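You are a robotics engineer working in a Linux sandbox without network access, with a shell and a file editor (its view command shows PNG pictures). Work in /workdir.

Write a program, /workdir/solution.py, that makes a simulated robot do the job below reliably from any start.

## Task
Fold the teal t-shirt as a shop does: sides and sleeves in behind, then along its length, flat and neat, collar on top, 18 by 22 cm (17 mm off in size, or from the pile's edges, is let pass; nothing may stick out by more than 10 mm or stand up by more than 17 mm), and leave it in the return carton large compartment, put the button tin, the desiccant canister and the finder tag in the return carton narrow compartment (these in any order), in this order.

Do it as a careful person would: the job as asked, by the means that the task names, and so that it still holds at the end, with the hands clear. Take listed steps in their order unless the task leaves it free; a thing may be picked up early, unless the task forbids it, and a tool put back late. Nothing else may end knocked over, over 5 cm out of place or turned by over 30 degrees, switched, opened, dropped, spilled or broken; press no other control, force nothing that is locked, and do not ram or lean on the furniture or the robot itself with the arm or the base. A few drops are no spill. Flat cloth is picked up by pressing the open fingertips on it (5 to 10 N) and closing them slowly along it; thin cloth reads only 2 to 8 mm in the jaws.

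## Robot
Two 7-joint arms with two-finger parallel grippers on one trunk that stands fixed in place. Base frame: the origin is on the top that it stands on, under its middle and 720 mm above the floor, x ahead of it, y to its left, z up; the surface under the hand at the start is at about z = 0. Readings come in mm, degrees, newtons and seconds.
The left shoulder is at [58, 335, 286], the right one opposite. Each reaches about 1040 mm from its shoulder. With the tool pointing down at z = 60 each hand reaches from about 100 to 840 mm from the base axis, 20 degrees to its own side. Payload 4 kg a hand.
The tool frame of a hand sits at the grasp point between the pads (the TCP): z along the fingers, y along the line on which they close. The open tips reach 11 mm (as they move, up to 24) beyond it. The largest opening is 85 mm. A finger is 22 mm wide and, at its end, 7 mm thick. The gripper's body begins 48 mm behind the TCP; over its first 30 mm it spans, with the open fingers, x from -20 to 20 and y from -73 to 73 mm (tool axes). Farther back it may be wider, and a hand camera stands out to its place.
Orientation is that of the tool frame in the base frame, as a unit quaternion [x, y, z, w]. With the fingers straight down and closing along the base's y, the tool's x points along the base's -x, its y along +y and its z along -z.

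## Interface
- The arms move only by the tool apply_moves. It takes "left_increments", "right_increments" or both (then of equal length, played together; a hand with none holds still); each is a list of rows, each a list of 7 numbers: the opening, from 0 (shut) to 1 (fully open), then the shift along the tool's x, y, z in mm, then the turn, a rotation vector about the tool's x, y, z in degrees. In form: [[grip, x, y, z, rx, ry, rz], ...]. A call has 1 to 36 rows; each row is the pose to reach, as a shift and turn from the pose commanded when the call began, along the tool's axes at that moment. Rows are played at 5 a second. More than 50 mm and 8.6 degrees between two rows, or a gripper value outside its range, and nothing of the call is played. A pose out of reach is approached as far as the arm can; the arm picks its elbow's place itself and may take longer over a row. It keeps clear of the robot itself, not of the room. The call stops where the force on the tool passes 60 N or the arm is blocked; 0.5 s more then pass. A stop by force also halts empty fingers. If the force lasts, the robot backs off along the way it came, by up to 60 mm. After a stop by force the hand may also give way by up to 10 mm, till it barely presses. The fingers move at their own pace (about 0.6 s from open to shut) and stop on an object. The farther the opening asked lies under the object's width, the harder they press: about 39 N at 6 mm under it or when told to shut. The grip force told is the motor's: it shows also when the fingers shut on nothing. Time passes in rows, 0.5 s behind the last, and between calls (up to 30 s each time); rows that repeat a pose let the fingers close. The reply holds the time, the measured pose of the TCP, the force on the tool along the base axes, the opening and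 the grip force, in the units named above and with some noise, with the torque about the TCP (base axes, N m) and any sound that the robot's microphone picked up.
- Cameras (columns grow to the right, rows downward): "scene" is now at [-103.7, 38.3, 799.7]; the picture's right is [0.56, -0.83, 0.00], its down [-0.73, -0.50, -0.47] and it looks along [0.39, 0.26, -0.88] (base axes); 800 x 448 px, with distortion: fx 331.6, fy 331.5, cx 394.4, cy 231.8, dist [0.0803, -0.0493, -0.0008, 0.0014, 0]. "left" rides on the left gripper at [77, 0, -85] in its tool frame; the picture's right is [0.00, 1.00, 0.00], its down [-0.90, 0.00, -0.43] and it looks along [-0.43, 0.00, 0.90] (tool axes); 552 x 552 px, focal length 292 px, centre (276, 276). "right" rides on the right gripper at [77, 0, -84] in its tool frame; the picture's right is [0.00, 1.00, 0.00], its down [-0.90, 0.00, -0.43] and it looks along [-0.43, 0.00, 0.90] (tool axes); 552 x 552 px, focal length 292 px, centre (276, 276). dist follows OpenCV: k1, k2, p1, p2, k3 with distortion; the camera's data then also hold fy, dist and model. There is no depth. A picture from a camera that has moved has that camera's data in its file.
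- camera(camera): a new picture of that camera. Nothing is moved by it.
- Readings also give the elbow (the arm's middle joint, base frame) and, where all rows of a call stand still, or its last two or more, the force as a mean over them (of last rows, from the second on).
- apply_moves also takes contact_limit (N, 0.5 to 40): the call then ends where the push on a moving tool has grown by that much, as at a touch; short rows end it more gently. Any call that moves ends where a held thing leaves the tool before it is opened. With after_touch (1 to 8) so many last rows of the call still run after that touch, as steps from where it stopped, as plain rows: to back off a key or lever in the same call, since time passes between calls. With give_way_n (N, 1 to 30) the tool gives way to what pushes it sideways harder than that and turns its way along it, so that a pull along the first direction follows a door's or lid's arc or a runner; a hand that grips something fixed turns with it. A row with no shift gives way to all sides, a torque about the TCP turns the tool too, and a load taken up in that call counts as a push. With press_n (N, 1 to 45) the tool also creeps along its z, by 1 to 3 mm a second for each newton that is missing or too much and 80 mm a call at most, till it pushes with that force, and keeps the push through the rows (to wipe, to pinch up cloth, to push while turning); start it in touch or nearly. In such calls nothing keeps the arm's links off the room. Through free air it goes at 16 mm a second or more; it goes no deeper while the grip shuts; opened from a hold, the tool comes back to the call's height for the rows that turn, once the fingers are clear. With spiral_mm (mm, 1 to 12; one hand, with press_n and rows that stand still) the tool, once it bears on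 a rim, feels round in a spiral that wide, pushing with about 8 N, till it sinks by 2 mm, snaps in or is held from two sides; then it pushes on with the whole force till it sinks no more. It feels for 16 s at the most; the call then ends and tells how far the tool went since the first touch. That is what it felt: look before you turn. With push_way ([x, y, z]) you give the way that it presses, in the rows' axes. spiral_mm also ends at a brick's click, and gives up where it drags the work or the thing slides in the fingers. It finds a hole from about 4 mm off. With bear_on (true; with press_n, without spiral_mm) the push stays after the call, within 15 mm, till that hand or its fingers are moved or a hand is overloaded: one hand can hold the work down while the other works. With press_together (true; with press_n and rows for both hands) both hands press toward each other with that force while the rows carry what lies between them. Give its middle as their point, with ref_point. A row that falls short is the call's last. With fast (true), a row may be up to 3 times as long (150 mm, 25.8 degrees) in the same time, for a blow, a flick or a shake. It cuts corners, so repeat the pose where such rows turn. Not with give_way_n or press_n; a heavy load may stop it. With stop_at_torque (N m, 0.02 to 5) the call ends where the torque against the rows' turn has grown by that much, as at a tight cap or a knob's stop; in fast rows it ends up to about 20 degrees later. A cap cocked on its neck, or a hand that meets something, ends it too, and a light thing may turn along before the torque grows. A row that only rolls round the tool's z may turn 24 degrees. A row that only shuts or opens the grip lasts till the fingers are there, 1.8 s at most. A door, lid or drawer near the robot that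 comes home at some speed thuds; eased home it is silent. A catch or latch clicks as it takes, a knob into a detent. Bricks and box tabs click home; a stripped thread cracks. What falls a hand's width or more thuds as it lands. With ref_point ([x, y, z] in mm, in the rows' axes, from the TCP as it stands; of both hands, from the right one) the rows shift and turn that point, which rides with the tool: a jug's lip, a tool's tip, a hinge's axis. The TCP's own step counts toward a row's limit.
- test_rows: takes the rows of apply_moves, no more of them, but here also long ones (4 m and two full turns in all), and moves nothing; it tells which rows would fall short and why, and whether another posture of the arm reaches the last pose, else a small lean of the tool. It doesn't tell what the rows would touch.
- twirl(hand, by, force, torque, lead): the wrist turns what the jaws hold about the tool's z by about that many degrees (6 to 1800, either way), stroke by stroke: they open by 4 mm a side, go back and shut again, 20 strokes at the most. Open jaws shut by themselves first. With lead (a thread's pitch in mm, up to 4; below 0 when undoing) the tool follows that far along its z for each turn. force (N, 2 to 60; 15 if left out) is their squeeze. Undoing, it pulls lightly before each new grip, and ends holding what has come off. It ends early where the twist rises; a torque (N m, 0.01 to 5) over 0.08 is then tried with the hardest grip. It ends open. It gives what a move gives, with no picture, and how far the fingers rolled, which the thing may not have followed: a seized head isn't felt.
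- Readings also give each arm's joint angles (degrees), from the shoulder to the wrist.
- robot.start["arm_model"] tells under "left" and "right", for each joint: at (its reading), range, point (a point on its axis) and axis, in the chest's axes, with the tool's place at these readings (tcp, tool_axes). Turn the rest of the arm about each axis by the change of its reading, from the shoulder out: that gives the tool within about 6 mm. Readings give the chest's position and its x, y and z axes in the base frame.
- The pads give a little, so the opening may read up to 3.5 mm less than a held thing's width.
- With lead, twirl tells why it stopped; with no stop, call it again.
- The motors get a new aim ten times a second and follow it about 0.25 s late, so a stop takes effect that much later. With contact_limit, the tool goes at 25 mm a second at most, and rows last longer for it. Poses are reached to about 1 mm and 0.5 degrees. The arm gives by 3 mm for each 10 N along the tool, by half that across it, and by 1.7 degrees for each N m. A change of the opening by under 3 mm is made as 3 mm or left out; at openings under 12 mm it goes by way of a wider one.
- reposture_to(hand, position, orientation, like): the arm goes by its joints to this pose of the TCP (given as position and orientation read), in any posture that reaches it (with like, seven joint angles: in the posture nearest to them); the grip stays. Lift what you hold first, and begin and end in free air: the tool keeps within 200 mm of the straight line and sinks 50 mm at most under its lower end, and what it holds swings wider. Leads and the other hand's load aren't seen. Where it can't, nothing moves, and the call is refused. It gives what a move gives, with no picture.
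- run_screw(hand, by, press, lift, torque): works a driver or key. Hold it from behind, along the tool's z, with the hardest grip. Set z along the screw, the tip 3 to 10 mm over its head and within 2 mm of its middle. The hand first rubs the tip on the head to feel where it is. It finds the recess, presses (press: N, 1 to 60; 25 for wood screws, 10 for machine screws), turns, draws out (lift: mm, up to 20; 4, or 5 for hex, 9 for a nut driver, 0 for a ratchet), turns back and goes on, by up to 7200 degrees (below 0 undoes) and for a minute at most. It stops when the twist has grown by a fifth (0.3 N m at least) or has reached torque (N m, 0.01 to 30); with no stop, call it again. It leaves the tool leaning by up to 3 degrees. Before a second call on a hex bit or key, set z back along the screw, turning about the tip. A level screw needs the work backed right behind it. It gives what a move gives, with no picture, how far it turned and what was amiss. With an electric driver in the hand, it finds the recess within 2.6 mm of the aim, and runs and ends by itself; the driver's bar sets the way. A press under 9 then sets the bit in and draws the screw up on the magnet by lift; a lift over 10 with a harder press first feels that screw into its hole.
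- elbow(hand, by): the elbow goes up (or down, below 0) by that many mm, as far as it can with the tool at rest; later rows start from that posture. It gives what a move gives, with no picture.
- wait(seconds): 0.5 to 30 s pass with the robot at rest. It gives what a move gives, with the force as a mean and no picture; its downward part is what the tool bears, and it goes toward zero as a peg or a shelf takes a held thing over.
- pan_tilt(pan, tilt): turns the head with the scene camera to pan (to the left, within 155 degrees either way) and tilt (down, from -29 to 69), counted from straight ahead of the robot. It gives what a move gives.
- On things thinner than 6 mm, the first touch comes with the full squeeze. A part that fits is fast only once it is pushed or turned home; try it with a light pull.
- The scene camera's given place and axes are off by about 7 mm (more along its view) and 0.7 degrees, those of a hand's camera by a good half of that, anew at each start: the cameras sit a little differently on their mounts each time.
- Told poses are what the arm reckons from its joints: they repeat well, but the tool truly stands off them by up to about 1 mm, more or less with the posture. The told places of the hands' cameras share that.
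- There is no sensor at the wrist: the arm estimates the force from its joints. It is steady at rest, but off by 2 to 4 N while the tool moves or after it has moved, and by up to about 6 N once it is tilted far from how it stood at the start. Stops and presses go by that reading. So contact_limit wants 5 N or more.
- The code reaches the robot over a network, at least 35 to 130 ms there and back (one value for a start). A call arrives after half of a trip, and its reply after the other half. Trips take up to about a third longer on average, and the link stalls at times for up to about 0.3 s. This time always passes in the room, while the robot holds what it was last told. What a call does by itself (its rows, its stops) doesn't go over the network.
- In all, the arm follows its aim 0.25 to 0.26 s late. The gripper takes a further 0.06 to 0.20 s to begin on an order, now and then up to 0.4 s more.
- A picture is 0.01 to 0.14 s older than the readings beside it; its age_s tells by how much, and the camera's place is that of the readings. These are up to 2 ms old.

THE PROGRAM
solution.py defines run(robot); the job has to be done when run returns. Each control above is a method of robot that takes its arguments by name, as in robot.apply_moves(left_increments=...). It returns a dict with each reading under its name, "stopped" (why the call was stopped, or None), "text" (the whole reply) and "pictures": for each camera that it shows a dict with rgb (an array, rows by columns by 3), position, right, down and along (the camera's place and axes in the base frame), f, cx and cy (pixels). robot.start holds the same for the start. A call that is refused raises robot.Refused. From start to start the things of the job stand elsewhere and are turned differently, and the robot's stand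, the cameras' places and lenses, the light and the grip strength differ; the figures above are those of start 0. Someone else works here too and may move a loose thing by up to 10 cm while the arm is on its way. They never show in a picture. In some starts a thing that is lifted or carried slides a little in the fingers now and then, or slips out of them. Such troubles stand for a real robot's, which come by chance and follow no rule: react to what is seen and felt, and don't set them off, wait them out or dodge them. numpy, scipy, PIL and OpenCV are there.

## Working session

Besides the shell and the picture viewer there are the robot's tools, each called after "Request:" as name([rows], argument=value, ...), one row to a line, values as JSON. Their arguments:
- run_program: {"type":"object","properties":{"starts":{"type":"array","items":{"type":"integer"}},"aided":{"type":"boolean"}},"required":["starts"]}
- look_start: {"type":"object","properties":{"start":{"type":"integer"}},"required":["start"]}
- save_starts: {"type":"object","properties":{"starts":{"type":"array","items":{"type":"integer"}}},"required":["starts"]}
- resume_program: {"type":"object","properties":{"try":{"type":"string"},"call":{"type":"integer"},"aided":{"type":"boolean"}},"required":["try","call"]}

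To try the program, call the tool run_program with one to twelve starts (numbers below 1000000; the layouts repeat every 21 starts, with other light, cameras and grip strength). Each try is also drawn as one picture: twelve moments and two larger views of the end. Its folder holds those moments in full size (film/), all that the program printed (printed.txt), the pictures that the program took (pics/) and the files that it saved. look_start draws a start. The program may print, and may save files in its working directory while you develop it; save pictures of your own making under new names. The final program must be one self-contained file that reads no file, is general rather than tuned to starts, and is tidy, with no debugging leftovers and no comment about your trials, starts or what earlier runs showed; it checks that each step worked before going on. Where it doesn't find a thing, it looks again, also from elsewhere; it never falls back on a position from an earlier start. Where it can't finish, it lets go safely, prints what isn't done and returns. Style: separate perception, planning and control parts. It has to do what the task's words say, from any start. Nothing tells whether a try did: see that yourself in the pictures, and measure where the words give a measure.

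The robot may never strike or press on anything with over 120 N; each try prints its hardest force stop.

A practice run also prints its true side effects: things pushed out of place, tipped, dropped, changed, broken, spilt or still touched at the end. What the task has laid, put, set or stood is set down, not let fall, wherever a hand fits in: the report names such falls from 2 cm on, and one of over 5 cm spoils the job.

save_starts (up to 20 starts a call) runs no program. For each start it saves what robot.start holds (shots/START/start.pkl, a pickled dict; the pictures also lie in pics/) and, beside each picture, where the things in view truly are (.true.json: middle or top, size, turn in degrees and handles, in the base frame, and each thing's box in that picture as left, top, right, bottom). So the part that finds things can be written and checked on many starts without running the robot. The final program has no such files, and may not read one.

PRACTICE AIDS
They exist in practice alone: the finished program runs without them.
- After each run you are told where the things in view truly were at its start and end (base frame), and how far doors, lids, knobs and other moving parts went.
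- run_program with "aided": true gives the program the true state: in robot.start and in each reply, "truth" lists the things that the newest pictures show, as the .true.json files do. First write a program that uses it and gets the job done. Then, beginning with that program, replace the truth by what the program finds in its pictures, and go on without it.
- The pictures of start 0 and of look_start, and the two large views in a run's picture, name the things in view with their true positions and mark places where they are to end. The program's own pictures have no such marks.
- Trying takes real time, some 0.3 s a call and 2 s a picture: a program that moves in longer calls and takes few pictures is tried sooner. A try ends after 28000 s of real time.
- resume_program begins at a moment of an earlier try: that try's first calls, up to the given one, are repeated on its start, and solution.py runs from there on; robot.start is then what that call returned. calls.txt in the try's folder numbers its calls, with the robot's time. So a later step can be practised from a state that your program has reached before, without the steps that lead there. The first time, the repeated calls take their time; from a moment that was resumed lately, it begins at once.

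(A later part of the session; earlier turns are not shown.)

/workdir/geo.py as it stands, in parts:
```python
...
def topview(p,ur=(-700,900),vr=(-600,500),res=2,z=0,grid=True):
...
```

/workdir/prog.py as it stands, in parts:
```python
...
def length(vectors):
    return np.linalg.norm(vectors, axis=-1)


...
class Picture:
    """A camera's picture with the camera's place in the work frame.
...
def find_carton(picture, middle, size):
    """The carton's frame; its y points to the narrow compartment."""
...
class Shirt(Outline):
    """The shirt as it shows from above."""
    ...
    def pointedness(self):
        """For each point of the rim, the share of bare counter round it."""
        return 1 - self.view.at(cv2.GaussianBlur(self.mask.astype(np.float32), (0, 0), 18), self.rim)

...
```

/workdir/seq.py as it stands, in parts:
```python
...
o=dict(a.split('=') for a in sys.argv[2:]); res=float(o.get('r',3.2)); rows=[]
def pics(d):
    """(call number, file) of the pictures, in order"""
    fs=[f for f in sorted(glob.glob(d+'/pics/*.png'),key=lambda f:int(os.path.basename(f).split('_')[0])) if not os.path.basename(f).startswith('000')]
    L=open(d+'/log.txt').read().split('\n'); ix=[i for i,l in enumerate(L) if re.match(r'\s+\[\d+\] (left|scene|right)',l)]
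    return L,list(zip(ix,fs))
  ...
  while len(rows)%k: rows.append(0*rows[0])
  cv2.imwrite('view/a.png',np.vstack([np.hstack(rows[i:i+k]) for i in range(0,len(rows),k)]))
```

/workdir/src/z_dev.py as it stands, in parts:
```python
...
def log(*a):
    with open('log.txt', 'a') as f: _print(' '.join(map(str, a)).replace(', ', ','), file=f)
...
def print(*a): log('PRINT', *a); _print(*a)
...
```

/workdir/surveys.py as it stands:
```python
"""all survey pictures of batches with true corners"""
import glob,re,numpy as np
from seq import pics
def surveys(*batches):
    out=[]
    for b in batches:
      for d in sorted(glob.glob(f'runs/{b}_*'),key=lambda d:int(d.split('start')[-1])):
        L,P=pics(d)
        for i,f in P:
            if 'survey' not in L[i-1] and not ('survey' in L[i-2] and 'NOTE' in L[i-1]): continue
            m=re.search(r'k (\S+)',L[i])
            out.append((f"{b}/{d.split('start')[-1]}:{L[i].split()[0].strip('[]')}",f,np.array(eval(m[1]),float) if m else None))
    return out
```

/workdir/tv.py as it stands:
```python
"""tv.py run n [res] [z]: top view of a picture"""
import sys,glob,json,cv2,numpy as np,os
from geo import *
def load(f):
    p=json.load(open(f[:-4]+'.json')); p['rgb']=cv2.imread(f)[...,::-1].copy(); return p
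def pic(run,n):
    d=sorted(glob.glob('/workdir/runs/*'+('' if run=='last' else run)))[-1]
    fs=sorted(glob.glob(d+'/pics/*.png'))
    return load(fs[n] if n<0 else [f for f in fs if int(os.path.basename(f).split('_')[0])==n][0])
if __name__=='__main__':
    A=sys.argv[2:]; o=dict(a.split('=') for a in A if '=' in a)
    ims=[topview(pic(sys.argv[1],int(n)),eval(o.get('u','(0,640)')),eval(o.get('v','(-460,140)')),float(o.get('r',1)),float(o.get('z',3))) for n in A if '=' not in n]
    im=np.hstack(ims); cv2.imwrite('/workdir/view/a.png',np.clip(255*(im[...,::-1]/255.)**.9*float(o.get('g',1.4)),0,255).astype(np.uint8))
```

```bash
cd /workdir && python - <<'E'
import glob,cv2,numpy as np
from seq import pics
from tv import load
from geo import *
T=[]
for s in (0,1,2,3,4,14,18,20):
    L,P=pics(f'runs/026_start{s}'); i,f=P[-1]
    im=topview(load(f),(540,840),(40,270),0.85,12,grid=False)[...,::-1].copy(); cv2.putText(im,str(s),(3,12),0,.5,(0,255,255)); T.append(im)
    print(s,L[i][L[i].find('but'):][:110])
cv2.imwrite('view/a.png',np.vstack([np.hstack(T[:4]),np.hstack(T[4:])]))
E
grep -B9 -m1 "tag: it is not in" runs/026_start18/log.txt | sed -E 's/\| R.*\] ?//; s/k \[\[.*open [0-9.]+//' | cut -c1-170; grep -E "set_down" runs/026_start2/log.txt | sed -E 's/\| R[^]]*\][^]]*\][^]]*\] ?//' | cut -c1-150
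```

```text
0 8
1 9
2 2
3 6
4 5
14 3
18 3
20 5
     [147] left  but [619,119,14] 0 des [754,108,21] 0 fin [689,112,15] 0 ret [685,-16,18] 0
[148 2604 t=328.8] look<search 4 L[776,210,349] t-90 l[0,-10] w0.0 F[-2,1,-1] 
     [149] left  but [619,119,14] 0 des [754,108,21] 0 fin [689,112,15] 0 ret [685,-16,18] 0
[150 2607 t=331.1] look<search 7 L[465,102,349] t-90 l[0,-10] w0.0 F[0,1,-1] 
     [151] left  but [619,119,14] 0 des [754,108,21] 0 fin [689,112,15] 0 ret [685,-16,18] 0
[152 2611 t=333.8] look<search 6 L[336,-108,349] t-90 l[0,-10] w0.0 F[-2,1,0] 
     [153] left  but [619,119,14] 0 des [754,108,21] 0 fin [689,112,15] 0
[154 2615 t=336.9] look<search 8 L[684,-211,349] t-90 l[0,-10] w0.0 F[-2,1,0] 
     [155] left  but [619,119,14] 0 des [754,108,21] 0 fin [689,112,15] 0 pow [925,-334,63] None ret [685,-16,18] 0 gre [895,-214,7] 90
PRINT finder tag: it is not in view
[119 2393 t=283.4] set_down<dev 8 L[620,116,57] t-89 l[0,7] w36.6 F[-1,-2,1] 
[120 2397 t=286.2] set_down<dev 2 L[620,116,12] t-89 l[0,7] w36.6 F[-1,-1,2] stopped in row 2 (left hand): the force on the tool changed by as much as
[121 2399 t=287.9] set_down<dev 6 L[620,116,100] t-89 l[0,7] w47.7 F[0,0,0] 
[134 2418 t=302.2] set_down<dev 6 L[756,115,60] t-89 l[0,0] w25.5 F[0,-1,1] 
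[135 2421 t=304.6] set_down<dev 2 L[757,116,15] t-90 l[0,0] w25.5 F[-2,-1,4] 
[136 2423 t=306.5] set_down<dev 6 L[756,116,104] t-90 l[0,0] w36.3 F[0,0,1] 
[147 2444 t=322.0] set_down<dev 11 L[690,115,60] t91 l[0,0] w50.0 F[1,0,1] 
[148 2447 t=324.4] set_down<dev 2 L[690,116,14] t91 l[0,0] w50.0 F[1,0,2] 
[149 2450 t=326.9] set_down<dev 6 L[690,115,99] t91 l[0,0] w60.7 F[0,0,1] 
```

View /workdir/view/a.png

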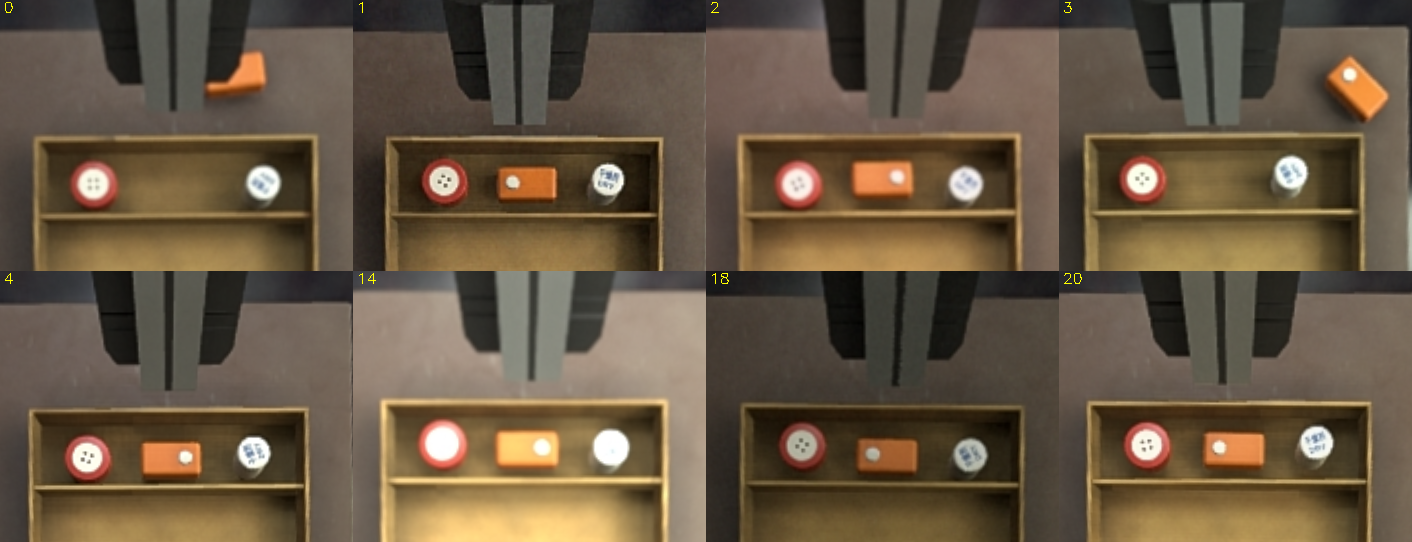

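```bash
cd /workdir && grep -E "ret \[|SITE" runs/026_start7/log.txt | sed -E 's/k \[\[.*open [0-9.]+//' | cut -c1-130 | head -8; ls runs/026_start7; cat runs/026_start7/printed.txt | head -20; grep -E "ret \[" runs/026_start0/log.txt | sed -E 's/k \[\[.*open [0-9.]+//' | cut -c1-130 | awk '{$1="";print}' | uniq | head -20; python - <<'E'
import glob,cv2,numpy as np
from seq import pics
from tv import load
from prog import *
W=Rotation.from_euler('z',-45,degrees=True)
L,P=pics('runs/026_start7')
for i,f in P[:14]:
    try: c=find_carton(Picture(load(f),W),(585,-17),(560,620)); print(L[i][:16],c.origin.round(),round(c.angle))
    except Setback: print(L[i][:16],'-')
E
```

```text
     start  but [458,219,10] 0 des [552,201,17] 0 fin [674,194,11] 0 ret [585,-17,18] 0
SITE wall -446.0 carton [583.  -28.3] -0.5 err [3.4 5.1] frame -46.0
     [56] left  but [458,219,10] 0 des [552,201,17] 0 fin [674,194,11] 0 ret [627,2,27] 3
     [58] left  but [458,219,10] 0 des [552,201,17] 0 fin [674,194,11] 0 ret [627,2,27] 3
     [69] left  but [552,132,14] 0 des [552,201,17] 0 fin [674,194,11] 0 ret [628,-3,18] 0
     [71] left  but [552,132,14] 0 des [552,201,17] 0 fin [674,194,11] 0 ret [628,-3,18] 0
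     [82] left  but [552,132,14] 0 des [687,129,21] 0 fin [674,194,11] 0 ret [629,-4,18] 0
     [84] left  but [552,132,14] 0 des [687,129,21] 0 fin [674,194,11] 0 ret [629,-4,18] 0 gre [795,-214,7] 90 yel [965,-128,3] No
calls.txt
film
film.png
joints.txt
log.txt
pics
printed.txt
solution.py
t-shirt: the left hand has no hold of the t-shirt
t-shirt: the left hand has no hold of the t-shirt
t-shirt: stopped in row 1 (right hand): the arm was blocked (upper arm on something outside); the commanded pose is now the measured one
stopped in row 5 (left hand): the force on the tool passed its limit at 77 N (the readings are from after the stop) (hand on the other arm); the commanded pose is now the measured one
finder tag: it is no longer where it was
finder tag: it is no longer where it was
finder tag: it is no longer where it was
finder tag: it is no longer where it was
the finder tag could not be put in
 but [453,137,10] 0 des [676,211,17] 0 fin [735,209,11] 0 ret [684,-17,18] 0
 left but [453,137,10] 0 des [676,211,17] 0 fin [735,209,11] 0 ret [684,-17,18] 0
 left but [617,114,14] 0 des [676,211,17] 0 fin [735,209,11] 0 ret [684,-17,18] 0
 left but [617,114,14] 0 des [754,110,21] 0 fin [735,209,11] 0 ret [684,-17,18] 0
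     [2] scene k [571. -21.] 0
     [4] left k  [587. -23.] 0
     [6] left k  [580. -13.] 0
     [8] left k  [573. -14.] 0
     [10] left k [573. -12.] 0
     [18] left k [575. -12.] 0
     [26] left k [585.  -9.] -1
     [35] left k [618.  10.] 4
     [43] left k [621.  11.] 3
     [54] left k [623.   7.] 4
     [56] left k [625.  60.] 8
     [58] left k -
     [67] left k [624.   1.] 5
     [69] left k [622.  54.] 6
```

```bash
cd /workdir && grep -E "^\[(2[2-9]|3[0-4]) " runs/026_start7/log.txt | cut -c1-170; sed -n 1,3p runs/026_start7/calls.txt | cut -c1-200; python -c "
import json;L=json.load(open('layouts.json'));print(type(L));print(str(L)[:600])"
```

```text
[22 646 t=51.1] draw<pull_out 15 L[538,-352,351] t-59 l[0,-12] w2.2 F[2,-1,-1] | R[125,-343,350] t-59 l[0,-6] w6.5 F[1,-1,0] 
[23 711 t=55.0] draw<pull_out 12 L[452,-14,12] t-59 l[0,0] w2.2 F[1,1,0] | R[55,-125,20] t-59 l[0,0] w6.5 F[-1,-1,1] 
[24 738 t=57.0] release<pull_out 5 L[452,-13,106] t-59 l[0,0] w42.1 F[2,0,0] | R[55,-126,115] t-59 l[0,0] w42.5 F[-1,-1,0] 
[25 745 t=60.0] look<survey 12 L[268,-99,459] t-89 l[0,-10] w0.0 F[1,1,-2] | R[66,-327,200] t31 l[0,0] w42.5 F[0,-1,1] 
[27 753 t=64.5] pinch<lay_by_side 11 L[459,-36,120] t-115 l[0,0] w36.0 F[1,0,0] | R[399,-341,120] t64 l[0,0] w36.4 F[-2,-2,2] 
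[28 761 t=66.0] pinch<lay_by_side 4 L[459,-36,3] t-116 l[0,0] w40.0 F[1,1,5] | R[399,-342,2] t64 l[0,0] w36.4 F[0,-2,4] 
[29 784 t=67.4] pinch<lay_by_side 4 L[444,-30,2] t-116 l[0,0] w2.2 F[3,3,7] | R[383,-334,2] t64 l[0,0] w2.9 F[1,1,3] 
[30 842 t=72.3] draw<lay_by_side 19 L[415,20,445] t-89 l[0,0] w0.0 F[1,0,-1] | R[420,-281,524] t91 l[27,0] w2.9 F[0,0,0] 
[31 861 t=74.3] release<put_down 6 L[416,21,541] t-89 l[6,-12] w33.8 F[1,1,-2] | R[420,-281,523] t91 l[27,0] w2.9 F[0,0,0] 
[32 933 t=79.6] put_down<spread 23 L[416,21,540] t-89 l[6,-12] w33.8 F[1,0,-2] | R[177,-167,41] t1 l[0,0] w2.5 F[0,0,3] 
[33 975 t=81.6] release<put_down 5 L[416,21,540] t-89 l[6,-12] w33.8 F[1,0,-1] | R[178,-167,135] t1 l[0,0] w33.5 F[0,-2,0] 
[34 986 t=84.0] look<survey 5 L[268,-98,459] t-89 l[0,-10] w0.0 F[1,1,-1] | R[67,-326,199] t31 l[0,0] w33.5 F[1,-1,1] 
1 1.4 s pan_tilt
2 1.5 s camera
3 5.2 s apply_moves
<class 'list'>
[[139.0, 152.0, 254.0, 140.0], [219.0, 156.0, 333.0, 174.0], [181.0, 120.0, 286.0, 168.0], [173.0, 160.0, 277.0, 210.0], [135.0, 116.0, 235.0, 173.0], [221.0, 153.0, 336.0, 142.0], [221.0, 209.0, 325.0, 258.0], [144.0, 123.0, 255.0, 151.0], [162.0, 138.0, 265.0, 189.0], [218.0, 227.0, 327.0, 267.0], [199.0, 129.0, 299.0, 185.0], [176.0, 159.0, 274.0, 218.0], [218.0, 131.0, 333.0, 130.0], [201.0, 180.0, 301.0, 238.0], [223.0, 164.0, 317.0, 230.0], [155.0, 125.0, 270.0, 131.0], [204.0, 151.0, 309.0, 200.0], [135.0, 156.0, 237.0, 208.0], [219.0, 171.0, 315.0, 234.0], [229.0, 179.0, 336.0, 220.0],
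```

View /workdir/runs/026_start7/film.png

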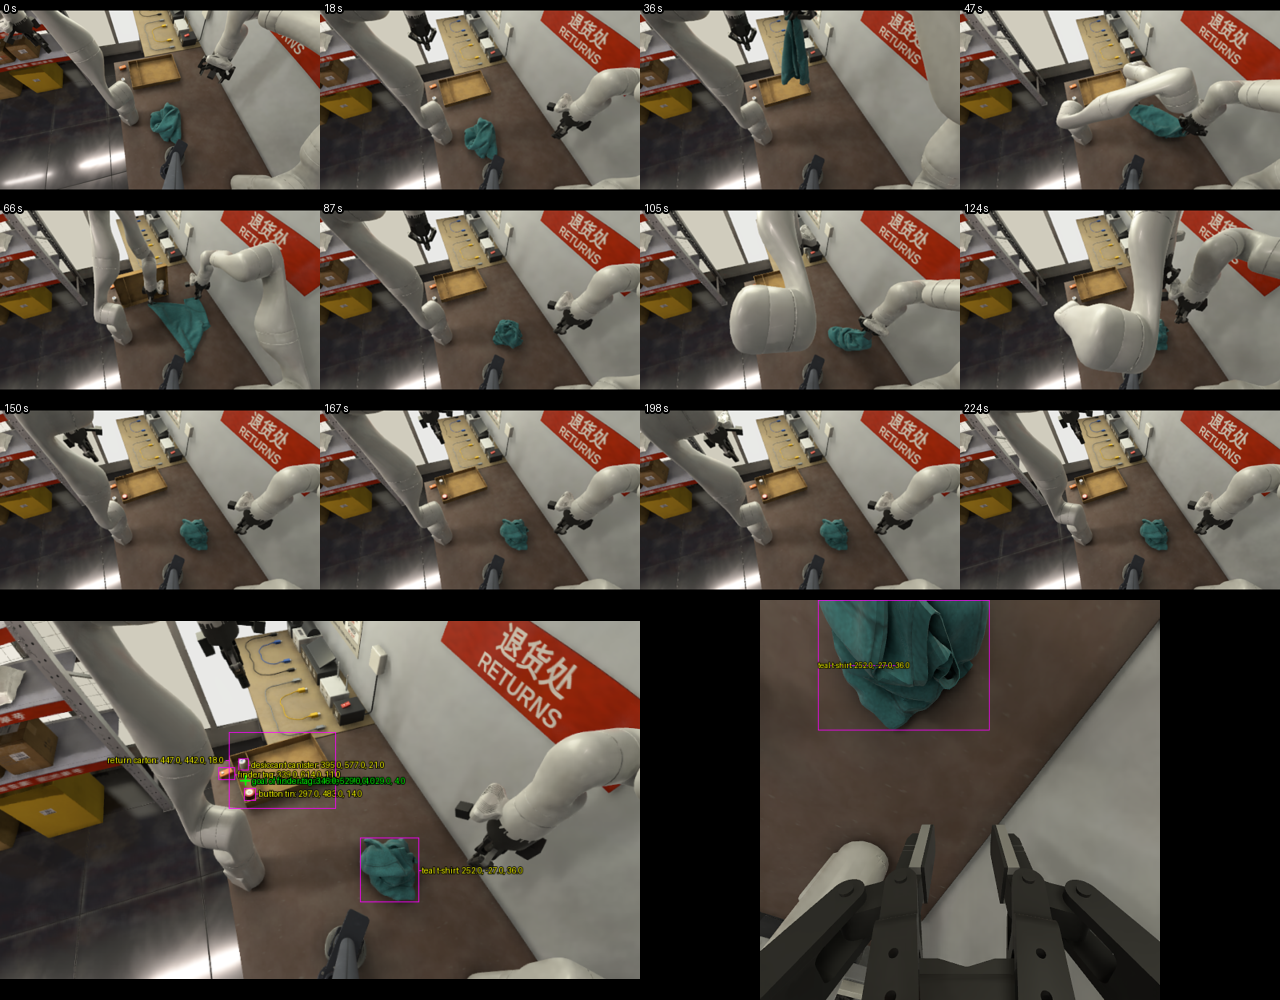

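```bash
cd /workdir && python - <<'E'
import re,glob,numpy as np
for d in sorted(glob.glob('runs/026_*'),key=lambda d:int(d.split('start')[-1])):
    last={};o=[]
    for l in open(d+'/log.txt'):
        for n,p in re.findall(r'(but|des|fin|ret) (\[.*?\])',l):
            p=np.array(eval(p))
            if n in last and np.linalg.norm(p-last[n])>4: o.append(f"{n}{l.split()[0]}{last[n].tolist()}>{p.tolist()}".replace(' ',''))
            last[n]=p
    print(d[9:],*o)
E
```

```text
start0 but[92][453,137,10]>[617,114,14] des[107][676,211,17]>[754,110,21]
start1 but[82][486,168,10]>[618,116,14] des[95][564,199,17]>[753,112,21]
start2 but[112][586,203,10]>[508,190,10] but[125][508,190,10]>[620,112,14] des[140][739,193,17]>[757,109,21]
start3 but[122][504,100,10]>[617,116,14] des[135][568,185,17]>[738,116,21]
start4 but[115][463,138,10]>[617,112,14] des[128][621,214,17]>[753,111,21] fin[138][816,197,11]>[733,183,11]
start7 ret[56][585,-17,18]>[627,2,27] but[69][458,219,10]>[552,132,14] ret[69][627,2,27]>[628,-3,18] des[82][552,201,17]>[687,129,21]
start14 but[112][395,100,10]>[424,195,10] but[125][424,195,10]>[618,117,14] des[138][689,194,17]>[752,110,21]
start15 but[84][515,107,10]>[619,111,14]
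start17 but[122][446,93,10]>[617,112,14]
start18 but[122][511,182,10]>[619,119,14] des[135][589,190,17]>[754,108,21] fin[147][718,209,11]>[689,112,15]
start19 but[99][518,139,10]>[619,111,14]
start20 but[115][414,160,10]>[617,117,14] des[128][510,196,17]>[754,115,21]
```

```bash
cd /workdir && cat > t5.py <<'E'
from prog import *
from tv import load
from surveys import surveys
W=Rotation.from_euler('z',-45,degrees=True); S=np.array([-190,-281])
for n,f,k in surveys('026'):
    if not n.endswith(':10'): continue
    s=Shirt(Picture(load(f),W),3,(455,-100),(1100,760)); o=[]
    c=k[2:,:2][np.argmin(k[2:,0])]; near=length(s.rim-c)<60
    for wp,wb in ((400,.15),(400,.3),(300,.3),(200,.3),(0,0),(0,.2)):
        sc=length(s.rim-s.middle)+wp*s.pointedness()-wb*length(s.rim-S)
        o.append(f"{sc[near].max()-sc[~near].max():5.0f}")
    print(n,c,s.rim[:,1].max(),*o)
E
python t5.py
```

```text
026/0:10 [109.  25.] 120.0    -2    22    28    34    -1    30
026/1:10 [167. -54.] 63.0    22    56    60    64     2    43
026/2:10 [121. -78.] 62.0    25    63    67    60     1    41
026/3:10 [144. -47.] 101.0    28    67    69    63    -2    40
026/4:10 [ 89. -58.] 91.0    28    66    66    59     1    39
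026/7:10 [ 91. -35.] 100.0    21    55    58    62     1    42
026/14:10 [190. -93.] 74.0    38    78    69    61     4    38
026/15:10 [ 99. -21.] 87.0     4    33    40    46    -0    39
026/17:10 [115. -24.] 124.0    32    69    71    66     1    41
026/18:10 [190. -83.] 77.0    37    77    70    61     4    39
026/19:10 [193. -64.] 74.0    34    72    72    64     3    41
026/20:10 [124.   4.] 106.0    -2    24    30    36    -1    32
```

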